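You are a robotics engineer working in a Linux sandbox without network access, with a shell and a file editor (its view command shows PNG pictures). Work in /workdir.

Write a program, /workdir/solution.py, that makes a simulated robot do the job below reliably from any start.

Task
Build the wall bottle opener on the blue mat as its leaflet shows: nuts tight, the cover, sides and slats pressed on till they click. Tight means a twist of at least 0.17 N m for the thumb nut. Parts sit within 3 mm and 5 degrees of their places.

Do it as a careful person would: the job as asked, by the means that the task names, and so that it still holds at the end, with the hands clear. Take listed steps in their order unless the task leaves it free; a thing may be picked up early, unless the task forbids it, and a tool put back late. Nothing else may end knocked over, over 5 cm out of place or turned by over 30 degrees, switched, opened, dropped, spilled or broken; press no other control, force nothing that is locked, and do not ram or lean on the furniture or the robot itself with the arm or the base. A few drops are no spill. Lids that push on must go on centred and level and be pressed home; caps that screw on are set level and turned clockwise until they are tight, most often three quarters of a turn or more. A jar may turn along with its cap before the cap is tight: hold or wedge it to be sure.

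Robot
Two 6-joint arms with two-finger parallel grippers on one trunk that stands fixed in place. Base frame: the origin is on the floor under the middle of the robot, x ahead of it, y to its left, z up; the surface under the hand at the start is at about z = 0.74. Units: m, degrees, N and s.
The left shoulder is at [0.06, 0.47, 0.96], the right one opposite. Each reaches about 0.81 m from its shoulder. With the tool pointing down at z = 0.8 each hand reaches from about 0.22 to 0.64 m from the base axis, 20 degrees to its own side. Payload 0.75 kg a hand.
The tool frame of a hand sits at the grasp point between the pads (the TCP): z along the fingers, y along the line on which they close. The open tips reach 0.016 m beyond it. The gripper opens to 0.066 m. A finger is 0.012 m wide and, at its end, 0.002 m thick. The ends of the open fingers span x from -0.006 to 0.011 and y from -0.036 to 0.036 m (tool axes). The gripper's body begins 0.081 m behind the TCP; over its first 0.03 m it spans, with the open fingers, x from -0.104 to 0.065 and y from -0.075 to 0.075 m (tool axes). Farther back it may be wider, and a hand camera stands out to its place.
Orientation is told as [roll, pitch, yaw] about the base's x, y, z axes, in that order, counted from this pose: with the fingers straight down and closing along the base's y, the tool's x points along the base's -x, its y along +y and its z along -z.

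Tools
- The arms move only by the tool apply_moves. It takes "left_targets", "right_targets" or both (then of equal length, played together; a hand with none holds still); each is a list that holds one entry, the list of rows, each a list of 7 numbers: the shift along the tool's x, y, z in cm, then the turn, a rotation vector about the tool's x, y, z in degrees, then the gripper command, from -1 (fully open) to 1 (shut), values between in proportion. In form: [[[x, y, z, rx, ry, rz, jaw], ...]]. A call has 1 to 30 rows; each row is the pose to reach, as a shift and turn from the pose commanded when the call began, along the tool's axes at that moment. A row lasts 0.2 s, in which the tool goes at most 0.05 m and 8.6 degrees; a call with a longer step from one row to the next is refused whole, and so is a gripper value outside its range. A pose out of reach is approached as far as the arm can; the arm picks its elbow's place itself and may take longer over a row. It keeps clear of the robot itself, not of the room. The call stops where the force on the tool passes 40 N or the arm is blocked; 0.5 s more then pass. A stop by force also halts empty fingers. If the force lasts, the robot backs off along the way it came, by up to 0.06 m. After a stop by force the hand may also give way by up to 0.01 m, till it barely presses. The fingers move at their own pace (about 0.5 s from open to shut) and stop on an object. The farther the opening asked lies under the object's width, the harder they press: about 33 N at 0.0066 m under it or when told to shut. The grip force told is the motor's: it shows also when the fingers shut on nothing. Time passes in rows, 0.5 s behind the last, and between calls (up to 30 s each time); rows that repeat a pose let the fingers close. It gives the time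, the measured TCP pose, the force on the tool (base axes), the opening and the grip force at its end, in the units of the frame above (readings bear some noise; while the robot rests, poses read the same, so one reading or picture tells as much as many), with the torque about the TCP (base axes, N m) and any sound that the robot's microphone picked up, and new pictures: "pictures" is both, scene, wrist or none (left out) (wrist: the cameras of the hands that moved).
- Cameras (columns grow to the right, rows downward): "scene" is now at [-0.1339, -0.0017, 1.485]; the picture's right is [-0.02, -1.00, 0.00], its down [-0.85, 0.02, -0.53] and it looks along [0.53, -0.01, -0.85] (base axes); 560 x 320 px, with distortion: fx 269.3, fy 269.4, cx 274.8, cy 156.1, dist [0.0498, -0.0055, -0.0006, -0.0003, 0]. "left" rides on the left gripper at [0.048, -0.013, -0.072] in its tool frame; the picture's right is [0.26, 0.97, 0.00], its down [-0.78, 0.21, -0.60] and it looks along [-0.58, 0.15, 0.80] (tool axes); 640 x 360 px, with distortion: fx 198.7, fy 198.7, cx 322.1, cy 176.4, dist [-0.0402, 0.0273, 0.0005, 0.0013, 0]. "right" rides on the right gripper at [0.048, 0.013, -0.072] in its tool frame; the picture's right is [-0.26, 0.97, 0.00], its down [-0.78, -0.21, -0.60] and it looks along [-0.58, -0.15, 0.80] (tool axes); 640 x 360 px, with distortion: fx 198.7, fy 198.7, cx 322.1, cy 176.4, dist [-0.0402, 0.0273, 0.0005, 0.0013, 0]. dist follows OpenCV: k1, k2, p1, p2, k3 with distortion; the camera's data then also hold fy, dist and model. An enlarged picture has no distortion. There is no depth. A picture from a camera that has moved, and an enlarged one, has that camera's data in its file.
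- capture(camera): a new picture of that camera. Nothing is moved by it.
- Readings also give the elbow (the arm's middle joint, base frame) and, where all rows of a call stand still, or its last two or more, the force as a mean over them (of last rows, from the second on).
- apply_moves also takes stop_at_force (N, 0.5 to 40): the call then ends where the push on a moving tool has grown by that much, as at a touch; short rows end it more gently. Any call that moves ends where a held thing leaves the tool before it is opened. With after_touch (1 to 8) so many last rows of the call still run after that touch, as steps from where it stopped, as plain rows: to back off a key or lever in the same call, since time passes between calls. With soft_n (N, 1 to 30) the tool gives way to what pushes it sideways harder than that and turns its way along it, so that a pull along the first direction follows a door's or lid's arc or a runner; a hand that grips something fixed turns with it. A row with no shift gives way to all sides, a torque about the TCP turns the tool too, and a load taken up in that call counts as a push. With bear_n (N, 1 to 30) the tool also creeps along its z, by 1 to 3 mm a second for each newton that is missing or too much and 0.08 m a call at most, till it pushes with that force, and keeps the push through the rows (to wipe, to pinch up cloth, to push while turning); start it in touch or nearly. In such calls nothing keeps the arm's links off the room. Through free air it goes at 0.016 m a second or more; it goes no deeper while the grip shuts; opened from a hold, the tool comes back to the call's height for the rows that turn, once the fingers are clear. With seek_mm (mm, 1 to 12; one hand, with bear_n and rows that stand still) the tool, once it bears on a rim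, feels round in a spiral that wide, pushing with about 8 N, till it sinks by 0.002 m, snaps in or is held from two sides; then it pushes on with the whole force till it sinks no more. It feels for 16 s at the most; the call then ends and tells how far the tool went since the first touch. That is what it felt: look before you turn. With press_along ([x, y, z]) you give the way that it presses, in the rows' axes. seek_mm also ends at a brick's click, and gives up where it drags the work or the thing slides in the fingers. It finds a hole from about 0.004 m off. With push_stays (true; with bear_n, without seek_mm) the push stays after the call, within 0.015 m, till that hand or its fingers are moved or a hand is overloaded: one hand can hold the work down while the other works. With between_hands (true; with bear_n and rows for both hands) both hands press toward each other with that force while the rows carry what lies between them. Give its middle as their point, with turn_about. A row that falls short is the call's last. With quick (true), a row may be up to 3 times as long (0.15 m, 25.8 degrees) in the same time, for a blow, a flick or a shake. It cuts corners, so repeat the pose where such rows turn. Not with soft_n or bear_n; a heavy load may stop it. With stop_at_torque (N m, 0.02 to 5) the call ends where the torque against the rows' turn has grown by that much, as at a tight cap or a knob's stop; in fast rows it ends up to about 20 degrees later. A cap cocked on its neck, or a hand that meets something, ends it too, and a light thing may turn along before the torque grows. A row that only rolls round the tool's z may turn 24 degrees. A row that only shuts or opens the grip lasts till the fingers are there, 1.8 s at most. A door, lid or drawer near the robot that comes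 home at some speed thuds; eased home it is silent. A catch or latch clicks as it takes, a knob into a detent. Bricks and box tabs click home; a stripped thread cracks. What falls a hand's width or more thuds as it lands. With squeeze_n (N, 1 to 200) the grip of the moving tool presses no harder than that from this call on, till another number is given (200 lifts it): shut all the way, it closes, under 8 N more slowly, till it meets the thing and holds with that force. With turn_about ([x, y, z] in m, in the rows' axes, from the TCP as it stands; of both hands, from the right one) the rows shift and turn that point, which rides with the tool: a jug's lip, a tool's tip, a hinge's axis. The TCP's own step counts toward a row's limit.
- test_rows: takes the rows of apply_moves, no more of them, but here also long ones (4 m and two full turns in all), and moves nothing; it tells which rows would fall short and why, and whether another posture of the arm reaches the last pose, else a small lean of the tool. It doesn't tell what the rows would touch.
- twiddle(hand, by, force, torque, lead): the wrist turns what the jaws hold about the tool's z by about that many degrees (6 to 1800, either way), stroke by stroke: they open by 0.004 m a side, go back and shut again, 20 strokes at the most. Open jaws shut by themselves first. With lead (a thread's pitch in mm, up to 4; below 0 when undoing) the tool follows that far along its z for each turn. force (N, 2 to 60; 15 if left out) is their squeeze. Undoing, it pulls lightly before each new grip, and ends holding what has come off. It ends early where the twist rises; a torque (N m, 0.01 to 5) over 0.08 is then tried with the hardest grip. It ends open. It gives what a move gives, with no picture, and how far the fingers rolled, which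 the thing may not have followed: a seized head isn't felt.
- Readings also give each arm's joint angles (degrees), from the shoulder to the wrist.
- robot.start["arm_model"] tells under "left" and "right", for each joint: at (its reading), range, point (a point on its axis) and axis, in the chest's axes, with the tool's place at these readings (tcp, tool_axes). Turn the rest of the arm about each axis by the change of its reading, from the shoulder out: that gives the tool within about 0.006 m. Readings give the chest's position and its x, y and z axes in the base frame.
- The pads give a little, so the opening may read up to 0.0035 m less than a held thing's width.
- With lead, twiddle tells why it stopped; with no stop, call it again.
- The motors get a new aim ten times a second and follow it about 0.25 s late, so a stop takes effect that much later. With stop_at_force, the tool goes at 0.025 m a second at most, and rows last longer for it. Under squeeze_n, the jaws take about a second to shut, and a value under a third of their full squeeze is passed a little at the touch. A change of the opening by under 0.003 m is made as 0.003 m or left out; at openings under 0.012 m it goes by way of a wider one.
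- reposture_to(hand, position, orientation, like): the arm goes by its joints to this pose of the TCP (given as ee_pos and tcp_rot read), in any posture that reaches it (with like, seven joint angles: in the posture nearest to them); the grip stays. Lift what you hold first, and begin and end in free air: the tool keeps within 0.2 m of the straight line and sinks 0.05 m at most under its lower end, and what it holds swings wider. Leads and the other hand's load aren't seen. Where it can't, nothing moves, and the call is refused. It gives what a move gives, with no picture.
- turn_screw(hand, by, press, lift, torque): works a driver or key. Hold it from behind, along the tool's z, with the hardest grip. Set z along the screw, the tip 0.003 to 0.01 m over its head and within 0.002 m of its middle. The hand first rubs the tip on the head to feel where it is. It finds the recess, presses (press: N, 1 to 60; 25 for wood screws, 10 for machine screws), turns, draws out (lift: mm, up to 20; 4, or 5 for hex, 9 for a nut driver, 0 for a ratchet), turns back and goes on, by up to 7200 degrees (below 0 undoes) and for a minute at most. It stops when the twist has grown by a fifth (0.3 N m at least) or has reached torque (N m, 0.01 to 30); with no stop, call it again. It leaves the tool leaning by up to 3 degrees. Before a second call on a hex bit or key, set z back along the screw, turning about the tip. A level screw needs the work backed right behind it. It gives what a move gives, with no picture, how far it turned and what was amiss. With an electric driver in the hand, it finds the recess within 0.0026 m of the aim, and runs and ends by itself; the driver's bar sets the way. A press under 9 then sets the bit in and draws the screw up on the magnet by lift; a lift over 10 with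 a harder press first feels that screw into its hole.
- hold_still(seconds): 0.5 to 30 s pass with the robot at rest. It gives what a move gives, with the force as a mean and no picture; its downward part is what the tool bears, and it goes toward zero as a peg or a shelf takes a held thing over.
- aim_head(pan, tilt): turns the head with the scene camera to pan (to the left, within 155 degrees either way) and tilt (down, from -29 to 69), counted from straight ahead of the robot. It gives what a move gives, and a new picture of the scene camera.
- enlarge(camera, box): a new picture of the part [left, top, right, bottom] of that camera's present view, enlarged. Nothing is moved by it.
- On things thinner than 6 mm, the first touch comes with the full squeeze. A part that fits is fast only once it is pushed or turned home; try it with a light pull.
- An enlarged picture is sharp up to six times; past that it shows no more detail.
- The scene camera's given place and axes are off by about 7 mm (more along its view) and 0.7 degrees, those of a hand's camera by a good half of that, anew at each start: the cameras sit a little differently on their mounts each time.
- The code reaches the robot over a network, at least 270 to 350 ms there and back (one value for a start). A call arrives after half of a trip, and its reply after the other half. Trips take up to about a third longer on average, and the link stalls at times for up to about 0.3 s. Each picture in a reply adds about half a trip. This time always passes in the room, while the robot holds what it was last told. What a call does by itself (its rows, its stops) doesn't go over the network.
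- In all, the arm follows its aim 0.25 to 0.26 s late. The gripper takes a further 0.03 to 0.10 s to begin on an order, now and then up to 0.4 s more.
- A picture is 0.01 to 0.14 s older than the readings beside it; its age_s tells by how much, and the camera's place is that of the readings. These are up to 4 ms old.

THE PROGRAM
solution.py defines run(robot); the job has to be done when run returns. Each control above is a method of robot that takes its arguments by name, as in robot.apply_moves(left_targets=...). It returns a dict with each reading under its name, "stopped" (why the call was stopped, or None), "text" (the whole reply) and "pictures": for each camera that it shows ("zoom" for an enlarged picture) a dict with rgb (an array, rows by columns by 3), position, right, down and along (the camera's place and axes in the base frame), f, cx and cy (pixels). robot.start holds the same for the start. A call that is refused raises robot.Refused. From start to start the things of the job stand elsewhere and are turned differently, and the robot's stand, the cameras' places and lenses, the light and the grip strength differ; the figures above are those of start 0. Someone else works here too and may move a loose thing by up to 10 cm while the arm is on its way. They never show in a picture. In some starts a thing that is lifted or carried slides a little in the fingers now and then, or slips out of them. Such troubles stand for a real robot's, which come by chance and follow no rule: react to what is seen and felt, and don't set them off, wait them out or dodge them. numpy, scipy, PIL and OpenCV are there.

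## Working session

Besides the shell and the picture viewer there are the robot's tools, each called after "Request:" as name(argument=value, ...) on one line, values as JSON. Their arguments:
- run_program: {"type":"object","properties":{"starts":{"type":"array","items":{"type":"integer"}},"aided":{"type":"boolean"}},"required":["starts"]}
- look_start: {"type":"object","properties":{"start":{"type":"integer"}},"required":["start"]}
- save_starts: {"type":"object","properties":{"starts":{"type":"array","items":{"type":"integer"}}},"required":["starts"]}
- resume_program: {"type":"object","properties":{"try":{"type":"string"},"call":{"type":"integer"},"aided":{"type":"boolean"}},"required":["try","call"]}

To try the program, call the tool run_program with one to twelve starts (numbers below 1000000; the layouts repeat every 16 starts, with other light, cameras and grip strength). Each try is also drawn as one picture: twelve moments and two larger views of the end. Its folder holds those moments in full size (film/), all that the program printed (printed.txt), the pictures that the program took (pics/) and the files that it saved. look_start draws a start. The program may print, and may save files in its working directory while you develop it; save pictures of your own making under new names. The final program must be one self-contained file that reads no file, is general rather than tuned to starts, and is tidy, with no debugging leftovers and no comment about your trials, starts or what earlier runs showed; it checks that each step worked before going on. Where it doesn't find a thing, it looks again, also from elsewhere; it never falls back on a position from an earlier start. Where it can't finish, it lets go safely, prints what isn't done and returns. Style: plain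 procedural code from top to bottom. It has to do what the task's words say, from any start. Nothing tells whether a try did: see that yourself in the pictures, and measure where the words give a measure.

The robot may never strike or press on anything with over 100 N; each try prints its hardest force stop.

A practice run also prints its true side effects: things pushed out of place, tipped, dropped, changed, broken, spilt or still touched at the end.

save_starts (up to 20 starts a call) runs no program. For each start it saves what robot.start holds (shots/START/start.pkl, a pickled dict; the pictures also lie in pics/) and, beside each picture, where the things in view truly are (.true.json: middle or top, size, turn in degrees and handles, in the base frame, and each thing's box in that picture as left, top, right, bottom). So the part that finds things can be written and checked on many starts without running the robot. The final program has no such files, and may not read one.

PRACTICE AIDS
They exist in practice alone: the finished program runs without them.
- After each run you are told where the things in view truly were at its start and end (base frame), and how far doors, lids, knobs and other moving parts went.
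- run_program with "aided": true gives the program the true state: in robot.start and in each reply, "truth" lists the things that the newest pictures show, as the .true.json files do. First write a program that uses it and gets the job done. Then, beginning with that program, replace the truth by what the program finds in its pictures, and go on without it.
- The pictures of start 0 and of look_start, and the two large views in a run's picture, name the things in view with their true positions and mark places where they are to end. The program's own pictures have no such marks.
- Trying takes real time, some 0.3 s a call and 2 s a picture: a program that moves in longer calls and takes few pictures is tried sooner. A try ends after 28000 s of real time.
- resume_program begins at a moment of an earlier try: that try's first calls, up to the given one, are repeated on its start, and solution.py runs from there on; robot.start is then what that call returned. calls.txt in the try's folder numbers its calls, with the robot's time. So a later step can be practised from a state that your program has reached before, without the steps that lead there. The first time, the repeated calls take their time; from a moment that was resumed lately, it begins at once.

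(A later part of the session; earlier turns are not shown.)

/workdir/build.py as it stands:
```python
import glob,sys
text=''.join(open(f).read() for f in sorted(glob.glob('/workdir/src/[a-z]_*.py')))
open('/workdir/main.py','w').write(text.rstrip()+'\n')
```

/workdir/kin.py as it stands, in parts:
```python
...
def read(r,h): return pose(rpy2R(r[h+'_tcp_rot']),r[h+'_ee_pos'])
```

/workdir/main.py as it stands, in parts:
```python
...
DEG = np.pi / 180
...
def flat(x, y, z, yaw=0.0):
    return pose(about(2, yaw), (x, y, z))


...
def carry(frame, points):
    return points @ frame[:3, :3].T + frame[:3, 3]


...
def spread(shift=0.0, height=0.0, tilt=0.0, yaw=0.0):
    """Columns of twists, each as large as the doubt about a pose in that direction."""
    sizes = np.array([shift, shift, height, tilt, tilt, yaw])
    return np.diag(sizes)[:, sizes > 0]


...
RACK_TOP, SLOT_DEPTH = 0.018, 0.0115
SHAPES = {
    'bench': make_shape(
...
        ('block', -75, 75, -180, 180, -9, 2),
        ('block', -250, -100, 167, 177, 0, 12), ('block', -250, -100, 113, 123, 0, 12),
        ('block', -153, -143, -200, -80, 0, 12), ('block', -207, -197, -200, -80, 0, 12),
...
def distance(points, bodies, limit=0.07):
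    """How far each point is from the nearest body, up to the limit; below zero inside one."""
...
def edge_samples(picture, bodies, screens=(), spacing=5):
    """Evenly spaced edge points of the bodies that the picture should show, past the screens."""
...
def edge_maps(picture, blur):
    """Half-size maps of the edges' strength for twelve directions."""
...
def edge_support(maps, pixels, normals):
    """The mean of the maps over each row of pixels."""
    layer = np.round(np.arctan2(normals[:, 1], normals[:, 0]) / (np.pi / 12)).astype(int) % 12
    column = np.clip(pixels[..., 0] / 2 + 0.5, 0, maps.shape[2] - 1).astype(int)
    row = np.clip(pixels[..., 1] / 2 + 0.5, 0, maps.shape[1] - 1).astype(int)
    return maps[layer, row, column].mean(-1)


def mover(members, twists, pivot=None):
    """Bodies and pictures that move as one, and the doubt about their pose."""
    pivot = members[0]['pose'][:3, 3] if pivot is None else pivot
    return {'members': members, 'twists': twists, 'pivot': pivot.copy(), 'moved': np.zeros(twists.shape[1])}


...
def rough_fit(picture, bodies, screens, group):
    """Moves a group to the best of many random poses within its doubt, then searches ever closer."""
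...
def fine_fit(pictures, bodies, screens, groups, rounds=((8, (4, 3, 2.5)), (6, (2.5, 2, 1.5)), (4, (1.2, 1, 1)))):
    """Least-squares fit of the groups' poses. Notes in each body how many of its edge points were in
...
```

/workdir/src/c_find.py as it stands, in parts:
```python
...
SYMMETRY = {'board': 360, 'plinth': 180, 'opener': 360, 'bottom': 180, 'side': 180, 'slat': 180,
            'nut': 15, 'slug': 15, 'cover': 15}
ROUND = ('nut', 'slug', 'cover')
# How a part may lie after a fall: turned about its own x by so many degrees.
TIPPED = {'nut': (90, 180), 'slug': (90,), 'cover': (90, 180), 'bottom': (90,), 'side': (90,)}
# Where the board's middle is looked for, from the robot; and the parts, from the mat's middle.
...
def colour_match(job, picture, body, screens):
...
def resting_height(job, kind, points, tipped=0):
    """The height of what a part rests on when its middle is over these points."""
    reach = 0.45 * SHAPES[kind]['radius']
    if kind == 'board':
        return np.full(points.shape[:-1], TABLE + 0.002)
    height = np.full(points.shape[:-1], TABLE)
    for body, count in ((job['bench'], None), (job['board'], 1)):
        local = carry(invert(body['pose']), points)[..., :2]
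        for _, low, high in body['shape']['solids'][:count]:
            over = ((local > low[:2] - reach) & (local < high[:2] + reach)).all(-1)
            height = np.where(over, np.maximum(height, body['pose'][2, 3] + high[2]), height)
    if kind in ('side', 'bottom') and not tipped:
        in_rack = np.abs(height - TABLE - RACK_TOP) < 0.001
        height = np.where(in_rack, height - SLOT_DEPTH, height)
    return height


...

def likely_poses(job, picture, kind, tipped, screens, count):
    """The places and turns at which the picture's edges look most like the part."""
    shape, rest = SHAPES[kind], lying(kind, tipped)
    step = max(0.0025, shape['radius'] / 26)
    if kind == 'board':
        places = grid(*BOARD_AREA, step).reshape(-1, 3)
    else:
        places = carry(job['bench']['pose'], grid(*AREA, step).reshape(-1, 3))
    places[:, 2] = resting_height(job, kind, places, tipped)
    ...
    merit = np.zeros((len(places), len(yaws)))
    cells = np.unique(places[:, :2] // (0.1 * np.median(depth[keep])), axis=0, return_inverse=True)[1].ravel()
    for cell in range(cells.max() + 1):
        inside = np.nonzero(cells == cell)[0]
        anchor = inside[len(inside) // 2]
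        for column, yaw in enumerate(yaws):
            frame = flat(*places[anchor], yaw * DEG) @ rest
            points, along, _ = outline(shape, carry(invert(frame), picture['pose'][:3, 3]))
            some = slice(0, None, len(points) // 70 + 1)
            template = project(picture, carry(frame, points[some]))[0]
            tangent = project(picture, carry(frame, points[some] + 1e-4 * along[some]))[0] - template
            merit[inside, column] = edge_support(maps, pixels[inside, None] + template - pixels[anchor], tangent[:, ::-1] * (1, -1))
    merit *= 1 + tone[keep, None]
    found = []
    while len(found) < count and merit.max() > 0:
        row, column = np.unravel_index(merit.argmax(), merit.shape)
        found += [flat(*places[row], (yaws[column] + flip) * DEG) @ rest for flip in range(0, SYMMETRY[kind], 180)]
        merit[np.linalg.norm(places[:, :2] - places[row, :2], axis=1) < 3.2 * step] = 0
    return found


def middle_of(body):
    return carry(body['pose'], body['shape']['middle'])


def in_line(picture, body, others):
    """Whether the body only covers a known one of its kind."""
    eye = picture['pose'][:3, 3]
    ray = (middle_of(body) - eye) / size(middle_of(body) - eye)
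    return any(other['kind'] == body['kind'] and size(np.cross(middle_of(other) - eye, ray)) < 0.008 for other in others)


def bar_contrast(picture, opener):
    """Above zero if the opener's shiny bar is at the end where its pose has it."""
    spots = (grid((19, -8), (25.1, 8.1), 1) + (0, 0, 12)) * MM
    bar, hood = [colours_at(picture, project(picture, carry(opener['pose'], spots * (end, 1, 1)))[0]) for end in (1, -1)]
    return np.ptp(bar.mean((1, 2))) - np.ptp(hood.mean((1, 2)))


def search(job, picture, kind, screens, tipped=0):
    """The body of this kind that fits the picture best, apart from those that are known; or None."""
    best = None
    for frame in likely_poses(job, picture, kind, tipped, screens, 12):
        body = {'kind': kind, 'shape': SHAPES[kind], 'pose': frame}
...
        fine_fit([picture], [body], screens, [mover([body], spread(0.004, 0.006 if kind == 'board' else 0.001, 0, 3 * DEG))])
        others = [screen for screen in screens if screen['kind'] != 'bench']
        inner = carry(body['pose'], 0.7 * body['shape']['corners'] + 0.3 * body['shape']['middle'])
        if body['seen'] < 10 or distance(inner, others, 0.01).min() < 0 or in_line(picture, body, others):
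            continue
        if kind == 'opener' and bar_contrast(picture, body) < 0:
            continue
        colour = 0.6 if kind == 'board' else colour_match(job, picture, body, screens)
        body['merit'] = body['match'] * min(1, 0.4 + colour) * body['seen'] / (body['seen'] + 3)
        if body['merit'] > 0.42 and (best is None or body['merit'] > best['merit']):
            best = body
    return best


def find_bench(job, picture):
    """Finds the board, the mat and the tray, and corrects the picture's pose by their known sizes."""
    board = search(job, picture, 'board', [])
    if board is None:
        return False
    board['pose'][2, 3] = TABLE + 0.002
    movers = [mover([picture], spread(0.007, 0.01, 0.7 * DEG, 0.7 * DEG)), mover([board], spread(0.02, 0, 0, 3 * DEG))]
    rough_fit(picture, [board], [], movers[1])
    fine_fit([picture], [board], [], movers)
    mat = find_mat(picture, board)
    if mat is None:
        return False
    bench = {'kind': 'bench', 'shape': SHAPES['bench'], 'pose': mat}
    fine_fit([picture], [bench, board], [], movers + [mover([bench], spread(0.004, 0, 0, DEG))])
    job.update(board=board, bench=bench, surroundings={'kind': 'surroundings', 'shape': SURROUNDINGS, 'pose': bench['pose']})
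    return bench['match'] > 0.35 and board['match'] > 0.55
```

```bash
cd /workdir; python3 - <<'E'
s=open('src/c_find.py').read()
a=s.index("    found = []\n");b=s.index("def middle_of")
s=s[:a]+'''    found = []
    while len(found) < 50 and merit.max() > 0:
        row, column = np.unravel_index(merit.argmax(), merit.shape)
        found += [flat(*places[row], (yaws[column] + flip) * DEG) @ rest for flip in range(0, SYMMETRY[kind], 180)]
        merit[np.linalg.norm(places[:, :2] - places[row, :2], axis=1) < 2.5 * step] = 0
    return found


'''+s[b:]
a=s.index("def search(job");b=s.index("def find_bench")
s=s[:a]+'''def merit_of(job, picture, body, screens):
    """From 0 to 1: how well a fitted body agrees with the picture and with what else is known."""
    others = [screen for screen in screens if screen['kind'] != 'bench']
    inner = carry(body['pose'], 0.7 * body['shape']['corners'] + 0.3 * body['shape']['middle'])
    if distance(inner, others, 0.01).min() < 0 or in_line(picture, body, others):
        return 0
    if body['kind'] == 'opener' and bar_contrast(picture, body) < 0:
        return 0
    colour = 1 if body['kind'] == 'board' else colour_match(job, picture, body, screens)
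    return body['match'] * min(1, 0.4 + colour) * body['seen'] / (body['seen'] + 3)


def search(job, picture, kind, screens, tipped=0):
    """The body of this kind that fits the picture best, apart from those that are known; or None."""
    maps = np.minimum(edge_maps(picture, 6 if kind == 'board' else 3), 0.7)
    bodies = []
    for frame in likely_poses(job, picture, kind, tipped, screens):
        body = {'kind': kind, 'shape': SHAPES[kind], 'pose': frame}
        samples = edge_samples(picture, [body], screens)
        if len(samples['pixel']) > 8:
            body.update(seen=len(samples['pixel']), match=edge_support(maps, samples['pixel'], samples['normal']))
            bodies.append(body)
    bodies = sorted(bodies, key=lambda body: -merit_of(job, picture, body, screens))[:6]
    for body in bodies:
        rough_fit(picture, [body], screens, mover([body], spread(0.002 if kind in ROUND else 0.005, 0, 0, 2 * DEG)))
        fine_fit([picture], [body], screens, [mover([body], spread(0.004, 0.006 if kind == 'board' else 0.001, 0, 3 * DEG))])
        body['merit'] = merit_of(job, picture, body, screens)
    return max((body for body in bodies if body['merit'] > 0.47), key=lambda body: body['merit'], default=None)


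'''+s[b:]
s=s.replace("def likely_poses(job, picture, kind, tipped, screens, count):","def likely_poses(job, picture, kind, tipped, screens):")
s=s.replace("""            some = slice(0, None, len(points) // 70 + 1)
""","""            some = np.nonzero(points[:, 2] > (SLOT_DEPTH if kind in SLOTTED and not tipped else -1))[0]
            some = some[::len(some) // 70 + 1]
""").replace("if kind in ('side', 'bottom') and not tipped:","if kind in SLOTTED and not tipped:").replace("ROUND = ('nut', 'slug', 'cover')\n","ROUND = ('nut', 'slug', 'cover')\nSLOTTED = ('side', 'bottom')\n")
open('src/c_find.py','w').write(s)
E
python3 build.py;python3 t_find.py x
```

```text
2 11.8s (581, 1074, 3) bench 0.60 board 0.84 [595.25  28.13] side 0.88 e1.2/-0; side 0.87 e1.4/-0; bottom 0.61 e0.7/-0; plinth 0.91 e1.3/-0; opener 0.75 e0.8/-0; slat 0.92 e1.5/-0; slat 0.87 e1.8/-0; cover 0.83 e1.1/0; nut 0.66 e0.0/0; nut MISSING; slug 0.54 e1.3/0
4 13.0s (592, 1090, 3) bench 0.64 board 0.83 [588.83 -17.16] side 0.88 e2.0/-0; side 0.88 e1.6/-0; bottom 0.87 e1.3/-0; plinth 0.93 e2.3/-0; opener 0.86 e1.6/-0; slat 0.93 e2.4/-1; slat 0.91 e1.6/-0; cover 0.84 e1.3/0; nut 0.85 e2.9/0; nut 0.61 e1.9/0; slug 0.54 e3.3/0
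9 13.1s (539, 989, 3) bench 0.55 board 0.83 [578.37  88.88] side 0.81 e1.7/-0; side 0.81 e1.9/0; bottom 0.81 e1.0/0; plinth 0.89 e1.4/-0; opener 0.79 e1.4/-1; slat 0.83 e1.4/-0; slat 0.79 e1.5/-0; cover 0.79 e0.9/0; nut 0.84 e0.7/0; nut 0.78 e1.3/0; slug 0.63 e1.1/0
10 12.3s (598, 1091, 3) bench 0.59 board 0.81 [535.7   43.74] side 0.85 e1.8/0; side MISSING; bottom 0.89 e1.2/0; plinth 0.89 e2.2/0; opener 0.88 e1.9/0; slat 0.90 e1.1/1; slat 0.81 e1.6/0; cover 0.79 e1.6/0; nut 0.85 e0.8/0; nut 0.85 e0.8/0; slug 0.62 e1.5/0
12 12.4s (565, 1032, 3) bench 0.51 board 0.87 [542.97 -66.1 ] side 0.80 e2.2/-1; side MISSING; bottom 0.88 e1.9/-1; plinth 0.95 e3.2/-1; opener 0.78 e2.3/0; slat 0.90 e2.2/-0; slat 0.89 e2.3/-0; cover 0.83 e1.7/0; nut 0.85 e2.6/0; nut 0.77 e2.0/0; slug 0.60 e1.6/0
15 13.2s (640, 1170, 3) bench 0.55 board 0.84 [540.6  -10.04] side 0.79 e0.6/0; side MISSING; bottom 0.89 e0.7/-0; plinth 0.92 e1.2/-0; opener 0.85 e0.4/0; slat 0.87 e1.0/-0; slat 0.86 e0.9/0; cover 0.82 e1.2/0; nut 0.84 e0.7/0; nut 0.82 e0.1/0; slug 0.68 e1.6/0
```

```bash
cd /workdir; ls; wc -l src/*.py; cat src/a_geometry.py
```

```text
__pycache__
ba.pkl
ba.py
ba2.py
band.py
body.py
build.py
col.py
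dbg.py
dev.py
err.py
fing.py
kin.py
main.py
mont.py
pics
rect.py
runs
shots
solution.py
src
start0
stiff.py
t1.py
t2.py
t_find.py
v
vis.py
  264 src/a_geometry.py
  170 src/b_vision.py
  241 src/c_find.py
  675 total
"""Builds the wall bottle opener on the blue mat, in the order of its leaflet.

Things are found and measured by fitting the edges of their shapes to the pictures. Each picture of
a hand camera also teaches the program how that arm's true pose differs from its readings.
Lengths are in metres and angles in radians; only the shapes are given in millimetres.
"""
import cv2
import numpy as np
from scipy.spatial import ConvexHull
from scipy.spatial.transform import Rotation

MM = 0.001
DEG = np.pi / 180
TABLE = 0.74
UP = np.array([0.0, 0.0, 1.0])
HANDS = ('left', 'right')


# ---------------------------------------------------------------- rigid motions

def pose(turn=np.eye(3), place=(0, 0, 0)):
    turn = np.asarray(turn)
    out = np.zeros(turn.shape[:-2] + (4, 4))
    out[..., :3, :3], out[..., :3, 3], out[..., 3, 3] = turn, place, 1
    return out


def rotation(vector):
    return Rotation.from_rotvec(vector).as_matrix()


def about(axis, angle):
    """Rotation matrices about the x, y or z axis (0, 1, 2), for one angle or an array of them."""
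    i, j = (axis + 1) % 3, (axis + 2) % 3
    out = np.zeros(np.shape(angle) + (3, 3))
    out[..., axis, axis] = 1
    out[..., i, i] = out[..., j, j] = np.cos(angle)
    out[..., j, i], out[..., i, j] = np.sin(angle), -np.sin(angle)
    return out


def flat(x, y, z, yaw=0.0):
    return pose(about(2, yaw), (x, y, z))


def raised(frame, height):
    return flat(0, 0, height) @ frame


def invert(frame):
    back = np.swapaxes(frame[..., :3, :3], -1, -2)
    return pose(back, -(back @ frame[..., :3, 3:])[..., 0])


def carry(frame, points):
    return points @ frame[:3, :3].T + frame[:3, 3]


def twisted(frame, twist, pivot=None):
    """The frame shifted by twist[:3] and turned by twist[3:] about the pivot (its origin if none)."""
    pivot = frame[:3, 3] if pivot is None else pivot
    turn = rotation(twist[3:])
    return pose(turn @ frame[:3, :3], pivot + turn @ (frame[:3, 3] - pivot) + twist[:3])


def difference(start, end):
    """The twist that takes start to end."""
    turn = Rotation.from_matrix(end[:3, :3] @ start[:3, :3].T).as_rotvec()
    return np.r_[end[:3, 3] - start[:3, 3], turn]


def size(vector):
    return float(np.linalg.norm(vector))


def yaw_of(frame):
    return np.arctan2(frame[1, 0], frame[0, 0])


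def spread(shift=0.0, height=0.0, tilt=0.0, yaw=0.0):
    """Columns of twists, each as large as the doubt about a pose in that direction."""
    sizes = np.array([shift, shift, height, tilt, tilt, yaw])
    return np.diag(sizes)[:, sizes > 0]


# ---------------------------------------------------------------- shapes

def straight_edge(start, end, normals, gap):
    start, end = np.array(start, float), np.array(end, float)
    length = size(end - start)
    count = max(1, round(length / gap))
    along = (end - start) / length
    points = start + np.outer(0.7 + (np.arange(count) + 0.5) / count * (length - 1.4), along)
    return np.hstack([points, np.tile(np.r_[along, normals[0], normals[1]], (count, 1))])


def round_edge(x, y, radius, z, facing, outer, gap):
    angle = np.linspace(0, 2 * np.pi, max(14, round(8 * radius / gap)), endpoint=False)
    out = np.column_stack([np.cos(angle), np.sin(angle), 0 * angle])
    face = np.tile(UP * facing, (len(angle), 1))
    return np.hstack([out * radius + (x, y, z), np.cross(UP, out), face, out if outer else face])


def box_edges(low, high, top_only, gap):
    edges = []
    for i, a, b in np.ndindex(3, 2, 2):
        j, k = (i + 1) % 3, (i + 2) % 3
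        start = low.copy()
        start[j], start[k] = (low, high)[a][j], (low, high)[b][k]
        end = start.copy()
        end[i] = high[i]
        if not top_only:
            edges.append(straight_edge(start, end, (np.eye(3)[j] * (2 * a - 1), np.eye(3)[k] * (2 * b - 1)), gap))
        elif i < 2 and start[2] == high[2]:
            edges.append(straight_edge(start, end, (UP, UP), gap))
    return edges


def make_shape(*pieces, gap=1.2):
    """Edge points and convex solids of a list of pieces.

    box: a solid with edges; block: one without; rim: only the top edges of a box; rod: an upright
    cylinder; hole: a circle on a face that looks up or down; wire: one edge; hull: a solid round points.
    """
    edges, rods, corners = [np.zeros((0, 12))], [], []
    for kind, *numbers in pieces:
        numbers = np.array(numbers, float)
        if kind in ('box', 'block', 'rim'):
            low, high = numbers[0::2], numbers[1::2]
            if kind != 'block':
                edges += box_edges(low, high, kind == 'rim', gap)
            if kind != 'rim':
                corners.append(np.array([np.where(pick, high, low) for pick in np.ndindex(2, 2, 2)]))
        elif kind == 'rod':
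            x, y, radius, low, high, bevel = numbers
            edges += [round_edge(x, y, radius - 0.3 * bevel, high - 0.3 * bevel, 1, True, gap),
                      round_edge(x, y, radius, low, -1, True, gap)]
            rods.append(np.array([x, y, radius, low, high - bevel]) * MM)
            ring = about(2, np.arange(12) * np.pi / 6) @ (radius, 0, 0)
            corners.append(np.vstack([ring + (x, y, low), ring + (x, y, high)]))
        elif kind == 'hole':
            edges.append(round_edge(*numbers, False, gap))
        elif kind == 'wire':
            edges.append(straight_edge(*numbers, (UP, -UP), gap))
        else:
            corners.append(numbers)
    edges = np.vstack(edges)
    edges[:, :3] *= MM
    solids = [(np.unique(ConvexHull(c * MM).equations.round(7), axis=0), c.min(0) * MM, c.max(0) * MM) for c in corners]
    every = np.vstack(corners) * MM
    return {'edges': edges, 'gap': gap * MM, 'rods': rods, 'solids': solids, 'corners': every,
            'middle': (every.min(0) + every.max(0)) / 2, 'radius': size(np.ptp(every, axis=0)) / 2}


def both_faces(x, y, radius, top):
    return ('hole', x, y, radius, top, 1), ('hole', x, y, radius, 0, -1)


RACK_TOP, SLOT_DEPTH = 0.018, 0.0115
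SHAPES = {
    'bench': make_shape(
        ('rim', -75, 75, -180, 180, 0, 2), ('box', -255, -95, -205, 215, 0, 4),
        ('block', -75, 75, -180, 180, -9, 2),
        ('block', -250, -100, 167, 177, 0, 12), ('block', -250, -100, 113, 123, 0, 12),
        ('block', -153, -143, -200, -80, 0, 12), ('block', -207, -197, -200, -80, 0, 12),
        ('block', -242, -106, -46, 46, 0, 18), gap=3),
    'board': make_shape(
        ('box', -164.8, 164.8, -55.8, 55.8, 0, 19.7), ('rim', 142.7, 151.6, -36.7, 36.7, 0, 19.8),
        ('rim', 77.5, 138.5, 36.7, 49.3, 0, 19.8), ('rim', 77.5, 138.5, -49.3, -36.7, 0, 19.8),
        ('rod', 16, 0, 13.3, 20, 28, 0.8), ('hole', 16, 0, 10.4, 27.5, 1),
        ('rod', -135, 0, 2.7, 20, 49, 1), ('rod', -45, 0, 2.7, 20, 49, 1), gap=2),
    'plinth': make_shape(('box', -64, 64, -26, 26, 0, 10), *both_faces(-45, 0, 3.5, 10), *both_faces(45, 0, 3.5, 10)),
    'opener': make_shape(
        ('box', -58, 58, -21, 21, 0, 5), *both_faces(-45, 0, 3.5, 5), *both_faces(45, 0, 3.5, 5),
        ('hull', (-23, -5, 5), (-23, 5, 5), *[(x, y, z) for x, w, h in ((-12, 16, 16), (9, 19, 21))
                                              for y, z in ((-w, 5), (-0.65 * w, h), (0.65 * w, h), (w, 5))]),
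        ('rim', 20, 24, -12.5, 12.5, 5, 12), ('block', 20, 24, -12.5, 12.5, 5, 12)),
    'nut': make_shape(('rod', 0, 0, 11.8, 8, 21, 0), ('rod', 0, 0, 7.6, 0, 8, 0), *both_faces(0, 0, 3, 21)),
    'slug': make_shape(('rod', 0, 0, 10, 0, 20, 1)),
    'cover': make_shape(('rod', 0, 0, 18, 0, 26, 1)),
    'bottom': make_shape(('box', -36, 36, -4, 4, 0, 49)),
    'side': make_shape(('box', -48, 48, -6, 6, 8, 52.5), ('box', -30, 30, -6, 6, 0, 8),
                       ('rod', -29, 0, 3, 52.5, 61, 1), ('rod', 29, 0, 3, 52.5, 61, 1)),
    'slat': make_shape(('box', -17, 17, -54, 54, 0, 10), *both_faces(0, -43, 3.3, 10), *both_faces(0, 43, 3.3, 10)),
}

# What else stands on the table, seen from the mat's middle: the next kit and the leaflet.
SURROUNDINGS = make_shape(
    ('block', -295, 600, -268, 900, -40, 0), ('block', -257, 85, 243, 700, -9, 4),
    ('block', -88, 28, 246, 520, 0, 26), ('block', -127, 67, 257, 470, 20, 127),
    ('hull', *[(x, y, z) for y in (257, 336) for x, z in ((-102, 125), (42, 125), (-57, 262), (-3, 262))]),
    ('block', -215, -185, 262, 480, 0, 88),
    ('hull', *[(x, y, z) for y in (-240, 240) for x, z in ((160, 0), (400, 0), (250, 270), (400, 270))]))

# One finger in the tool's frame, with y counted from its gripping face.
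FINGER_WIRES = [((4.85, -0.1, 16), (-4.85, -0.1, 16)), ((-5, 0, 15), (-17.7, 3.5, -20)), ((5.15, 3.4, 15), (12.3, 18.4, -20)),
                ((-0.9, 2.1, -3), (4.6, 4.7, -30)), ((-1.6, 2, -3), (-11.2, 4.7, -30))]
FINGER_HULLS = [[(x, y, z) for x, z, inner, outer in ((5, 16, 0, 3), (-5, 16, 0, 3), (16.2, -38, 5.6, 26.3), (-24.4, -38, 5.6, 26.3))
                 for y in (inner, outer)],
                [(x, y, z) for y in (6, 31) for x, z in ((16, -39), (25, -51), (26.5, -58), (24, -66), (28, -85), (-28, -85), (-25, -39))]]


def finger_shape(opening):
    """Both fingers in the tool's frame, at this opening."""
    pieces = []
    for side in (-1, 1):
        def at(*points):
            return [(x, side * (opening / 2 / MM + y), z) for x, y, z in points]
        pieces += [('wire', *at(*wire)) for wire in FINGER_WIRES]
        pieces += [('hull', *at(*hull)) for hull in FINGER_HULLS]
    return make_shape(*pieces)


def outline(shape, eye):
    """Points and directions of those edges of a shape that face the eye, all in the shape's frame."""
    edges = shape['edges']
    ray = eye - edges[:, :3]
    facing = ((ray * edges[:, 6:9]).sum(1) > 0) | ((ray * edges[:, 9:]).sum(1) > 0)
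    parts, shown = [edges[:, :6]], [facing]
    for x, y, radius, low, high in shape['rods']:
        away = np.hypot(eye[0] - x, eye[1] - y)
        heights = np.linspace(low + MM, high - MM, max(2, round((high - low) / shape['gap'])))
        for side in (-1, 1):
            angle = np.arctan2(eye[1] - y, eye[0] - x) + side * np.arccos(min(1, radius / away))
            line = np.tile([x + radius * np.cos(angle), y + radius * np.sin(angle), 0, 0, 0, 1], (len(heights), 1))
            line[:, 2] = heights
            parts.append(line)
            shown.append(np.full(len(heights), away > 1.3 * radius))
    index = np.nonzero(np.concatenate(shown))[0]
    edges = np.vstack(parts)[index]
    return edges[:, :3], edges[:, 3:], index


def hidden(points, eye, body):
    """Which points the body hides from the eye."""
    back = invert(body['pose'])
    eye = carry(back, eye)
    rays = carry(back, points) - eye
    out = np.zeros(len(points), bool)
    for planes, _, _ in body['shape']['solids']:
        rate = rays @ planes[:, :3].T + 1e-12
        share = -(planes[:, :3] @ eye + planes[:, 3] + 0.0004) / rate
        out |= np.where(rate < 0, share, 0).max(1) < np.minimum(np.where(rate > 0, share, 1).min(1), 1)
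    return out


def distance(points, bodies, limit=0.07):
    """How far each point is from the nearest body, up to the limit; below zero inside one."""
    every = points.reshape(-1, 3)
    out = np.full(len(every), limit)
    for body in bodies:
        local = carry(invert(body['pose']), every)
        shape = body['shape']
        around = np.nonzero(((local - shape['middle']) ** 2).sum(1) < (shape['radius'] + limit) ** 2)[0]
        local = local[around]
        for planes, low, high in shape['solids']:
            outside = np.linalg.norm(np.maximum(np.maximum(low - local, local - high), 0), axis=1)
            near = outside < out[around]
            depth = (local[near] @ planes[:, :3].T + planes[:, 3]).max(1)
            depth = np.where(depth > 0, np.maximum(depth, outside[near]), depth)
            out[around[near]] = np.minimum(out[around[near]], depth)
    return out.reshape(points.shape[:-1])
```

```bash
cd /workdir; cat src/b_vision.py
```

```text
# ---------------------------------------------------------------- fitting shapes to pictures

def picture_of(raw):
    axes = Rotation.from_matrix(np.column_stack([raw['right'], raw['down'], raw['along']])).as_matrix()
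    return {'pose': pose(axes, raw['position']), 'focal': np.array([raw['f'], raw.get('fy', raw['f'])]),
            'centre': np.array([raw['cx'], raw['cy']]), 'lens': raw.get('dist', [0] * 5),
            'image': cv2.GaussianBlur(raw['rgb'].astype(np.float32), (0, 0), 0.7)}


def project(picture, points):
    local = carry(invert(picture['pose']), points)
    depth = np.maximum(local[..., 2], 1e-4)
    x, y = np.clip(local[..., 0] / depth, -2.2, 2.2), np.clip(local[..., 1] / depth, -2.2, 2.2)
    k1, k2, p1, p2, k3 = picture['lens']
    r = x * x + y * y
    scale = 1 + r * (k1 + r * (k2 + r * k3))
    bent = np.stack([x * scale + 2 * p1 * x * y + p2 * (r + 2 * x * x),
                     y * scale + p1 * (r + 2 * y * y) + 2 * p2 * x * y], -1)
    return bent * picture['focal'] + picture['centre'], depth


def in_frame(picture, pixels, depth, border=4):
    height, width = picture['image'].shape[:2]
    return (depth > 0.02) & (pixels > border).all(-1) & (pixels < (width - 1 - border, height - 1 - border)).all(-1)


def edge_samples(picture, bodies, screens=(), spacing=5):
    """Evenly spaced edge points of the bodies that the picture should show, past the screens."""
    eye = picture['pose'][:3, 3]
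    columns = []
    for number, body in enumerate(bodies):
        points, along, index = outline(body['shape'], carry(invert(body['pose']), eye))
        columns.append((carry(body['pose'], points), along @ body['pose'][:3, :3].T * body['shape']['gap'],
                        index, np.full(len(index), number)))
    points, along, index, owner = map(np.concatenate, zip(*columns))
    pixels, depth = project(picture, points)
    step = (project(picture, points + 0.05 * along)[0] - pixels) / 0.05
    length = np.linalg.norm(step, axis=1) + 1e-9
    keep = np.nonzero(in_frame(picture, pixels, depth) & (index * 0.618 % 1 < length / spacing - 1e-6))[0]
    for body in [*bodies, *screens]:
        keep = keep[~hidden(points[keep], eye, body)]
    normal = step[keep, ::-1] * (1, -1) / length[keep, None]
    return {'point': points[keep], 'pixel': pixels[keep], 'normal': normal, 'depth': depth[keep],
            'owner': owner[keep], 'index': index[keep]}


def colours_at(picture, pixels):
    return cv2.remap(picture['image'], pixels.astype(np.float32), None, cv2.INTER_LINEAR, borderMode=cv2.BORDER_REPLICATE)


def edges_across(picture, samples, reach):
    """Places and strengths (0 to 1) of the picture's edges along each sample's normal."""
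    pixel, normal = samples['pixel'][:, None], samples['normal'][:, None]
    if not len(pixel):
        return np.zeros((2, 0, 2 * reach + 1))
    line = pixel + np.arange(-reach - 2, reach + 3)[:, None] * normal
    colour = sum(colours_at(picture, line + side * normal[..., ::-1] * (-1, 1)) for side in (-1.3, 0, 1.3)) / 3
    change = np.linalg.norm(colour[:, 2:] - colour[:, :-2], axis=2) / 2
    before, here, after = change[:, :-2], change[:, 1:-1], change[:, 2:]
    peak = (here > before) & (here >= after)
    place = np.arange(-reach, reach + 1) + 0.5 * peak * (before - after) / np.minimum(before - 2 * here + after, -1e-6)
    contrast = (here / (colour[:, 2:-2].mean(2) + 30)) ** 2
    return place, peak * contrast / (contrast + 0.04 ** 2)


def pixel_motion(picture, points, pivot, twists):
    """How the points move in the picture for each of the twists about the pivot."""
    local = carry(invert(picture['pose']), points)
    move = (twists[:3].T + np.cross(twists[3:].T, (points - pivot)[:, None])) @ picture['pose'][:3, :3]
    return (move[..., :2] - move[..., 2:] * (local[:, :2] / local[:, 2:])[:, None]) / local[:, 2:, None] * picture['focal']


def edge_maps(picture, blur):
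    """Half-size maps of the edges' strength for twelve directions."""
    if 'edges' not in picture:
        image = picture['image']
        dx, dy = cv2.Sobel(image, -1, 1, 0) / 8, cv2.Sobel(image, -1, 0, 1) / 8
        xx, xy, yy = (dx * dx).sum(2), (dx * dy).sum(2), (dy * dy).sum(2)
        contrast = (xx + yy) / (image.mean(2) + 30) ** 2
        strength, angle = contrast / (contrast + 0.05 ** 2), np.arctan2(2 * xy, xx - yy)
        picture['edges'] = [cv2.pyrDown(strength * np.exp(6 * (np.cos(angle - k * np.pi / 6) - 1))) for k in range(12)]
    if blur not in picture:
        picture[blur] = np.stack([cv2.GaussianBlur(layer, (0, 0), blur / 2) for layer in picture['edges']]) * (blur + 1) / 2
    return picture[blur]


def edge_support(maps, pixels, normals):
    """The mean of the maps over each row of pixels."""
    layer = np.round(np.arctan2(normals[:, 1], normals[:, 0]) / (np.pi / 12)).astype(int) % 12
    column = np.clip(pixels[..., 0] / 2 + 0.5, 0, maps.shape[2] - 1).astype(int)
    row = np.clip(pixels[..., 1] / 2 + 0.5, 0, maps.shape[1] - 1).astype(int)
    return maps[layer, row, column].mean(-1)


def mover(members, twists, pivot=None):
    """Bodies and pictures that move as one, and the doubt about their pose."""
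    pivot = members[0]['pose'][:3, 3] if pivot is None else pivot
    return {'members': members, 'twists': twists, 'pivot': pivot.copy(), 'moved': np.zeros(twists.shape[1])}


def shift_mover(group, amount):
    twist = group['twists'] @ amount
    for member in group['members']:
        member['pose'] = twisted(member['pose'], twist, group['pivot'])
    group['pivot'] += twist[:3]
    group['moved'] += amount


def sample_motion(picture, bodies, samples, group):
    members = [id(member) for member in group['members']]
    sense = np.array([id(body) in members for body in bodies], float) - (id(picture) in members)
    return pixel_motion(picture, samples['point'], group['pivot'], group['twists']) * sense[samples['owner'], None, None]


def rough_fit(picture, bodies, screens, group):
    """Moves a group to the best of many random poses within its doubt, then searches ever closer."""
    samples = edge_samples(picture, bodies, screens, spacing=5 if len(bodies) == 1 else 11)
    if len(samples['pixel']) < 12:
        return
    motion = sample_motion(picture, bodies, samples, group)
    count = motion.shape[1]
    doubt = np.median(np.linalg.norm(motion, axis=(1, 2)))
    random = np.random.default_rng(0)
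    best, scatter = np.zeros(count), 1.3 * np.eye(count)
    for blur, tries in ((10, 2500), (6, 1500), (3, 600), (2, 300)):
        if blur > max(doubt, 3):
            continue
        maps, tries = edge_maps(picture, blur), tries * count // 6
        for _ in range(2):
            guesses = best + random.standard_normal((tries, count)) @ scatter.T
            guesses[0] = best
            pixels = samples['pixel'] + np.tensordot(guesses, motion, (1, 1))
            merit = edge_support(maps, pixels, samples['normal']) - 0.006 * ((guesses + group['moved']) ** 2).sum(1)
            leaders = guesses[np.argsort(-merit)[:max(14, tries // 40)]]
            best = leaders[0]
            scatter = np.linalg.cholesky((leaders - best).T @ (leaders - best) / len(leaders) + 1e-4 * np.eye(count))
    shift_mover(group, best)


def fine_fit(pictures, bodies, screens, groups, rounds=((8, (4, 3, 2.5)), (6, (2.5, 2, 1.5)), (4, (1.2, 1, 1)))):
    """Least-squares fit of the groups' poses. Notes in each body how many of its edge points were in
    view and how well they match, and in each group the doubt that is left."""
    ends = np.cumsum([0] + [len(group['moved']) for group in groups])
    for reach, widths in rounds:
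        columns = []
        for picture in pictures:
            samples = edge_samples(picture, bodies, screens)
            motion = np.hstack([sample_motion(picture, bodies, samples, group) for group in groups])
            noise = np.hypot(1, 0.0003 * picture['focal'][0] / samples['depth'])
            columns.append(((motion * samples['normal'][:, None]).sum(2), noise, samples['owner'],
                            *edges_across(picture, samples, reach)))
        slope, noise, owner, place, strength = map(np.concatenate, zip(*columns))
        moved = np.concatenate([group['moved'] for group in groups])
        step = np.zeros(len(moved))
        for width in widths:
            scale = np.maximum(width, 0.8 * noise)[:, None]
            merit = strength * np.exp(-0.5 * ((place - (slope @ step)[:, None]) / scale) ** 2)
            match = merit.max(1)
            weighted = slope.T * (0.5 * match / noise ** 2)
            doubt = np.linalg.inv(weighted @ slope + np.eye(len(moved)))
            step = doubt @ (weighted @ place[np.arange(len(place)), merit.argmax(1)] - moved)
        for group, first, last in zip(groups, ends, ends[1:]):
            shift_mover(group, step[first:last])
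            group['doubt'] = doubt[first:last, first:last]
    for number, body in enumerate(bodies):
        body['seen'] = int((owner == number).sum())
        body['match'] = match[owner == number].sum() / max(body['seen'], 1)
    return match.sum() / max(len(match), 1), len(match)
```

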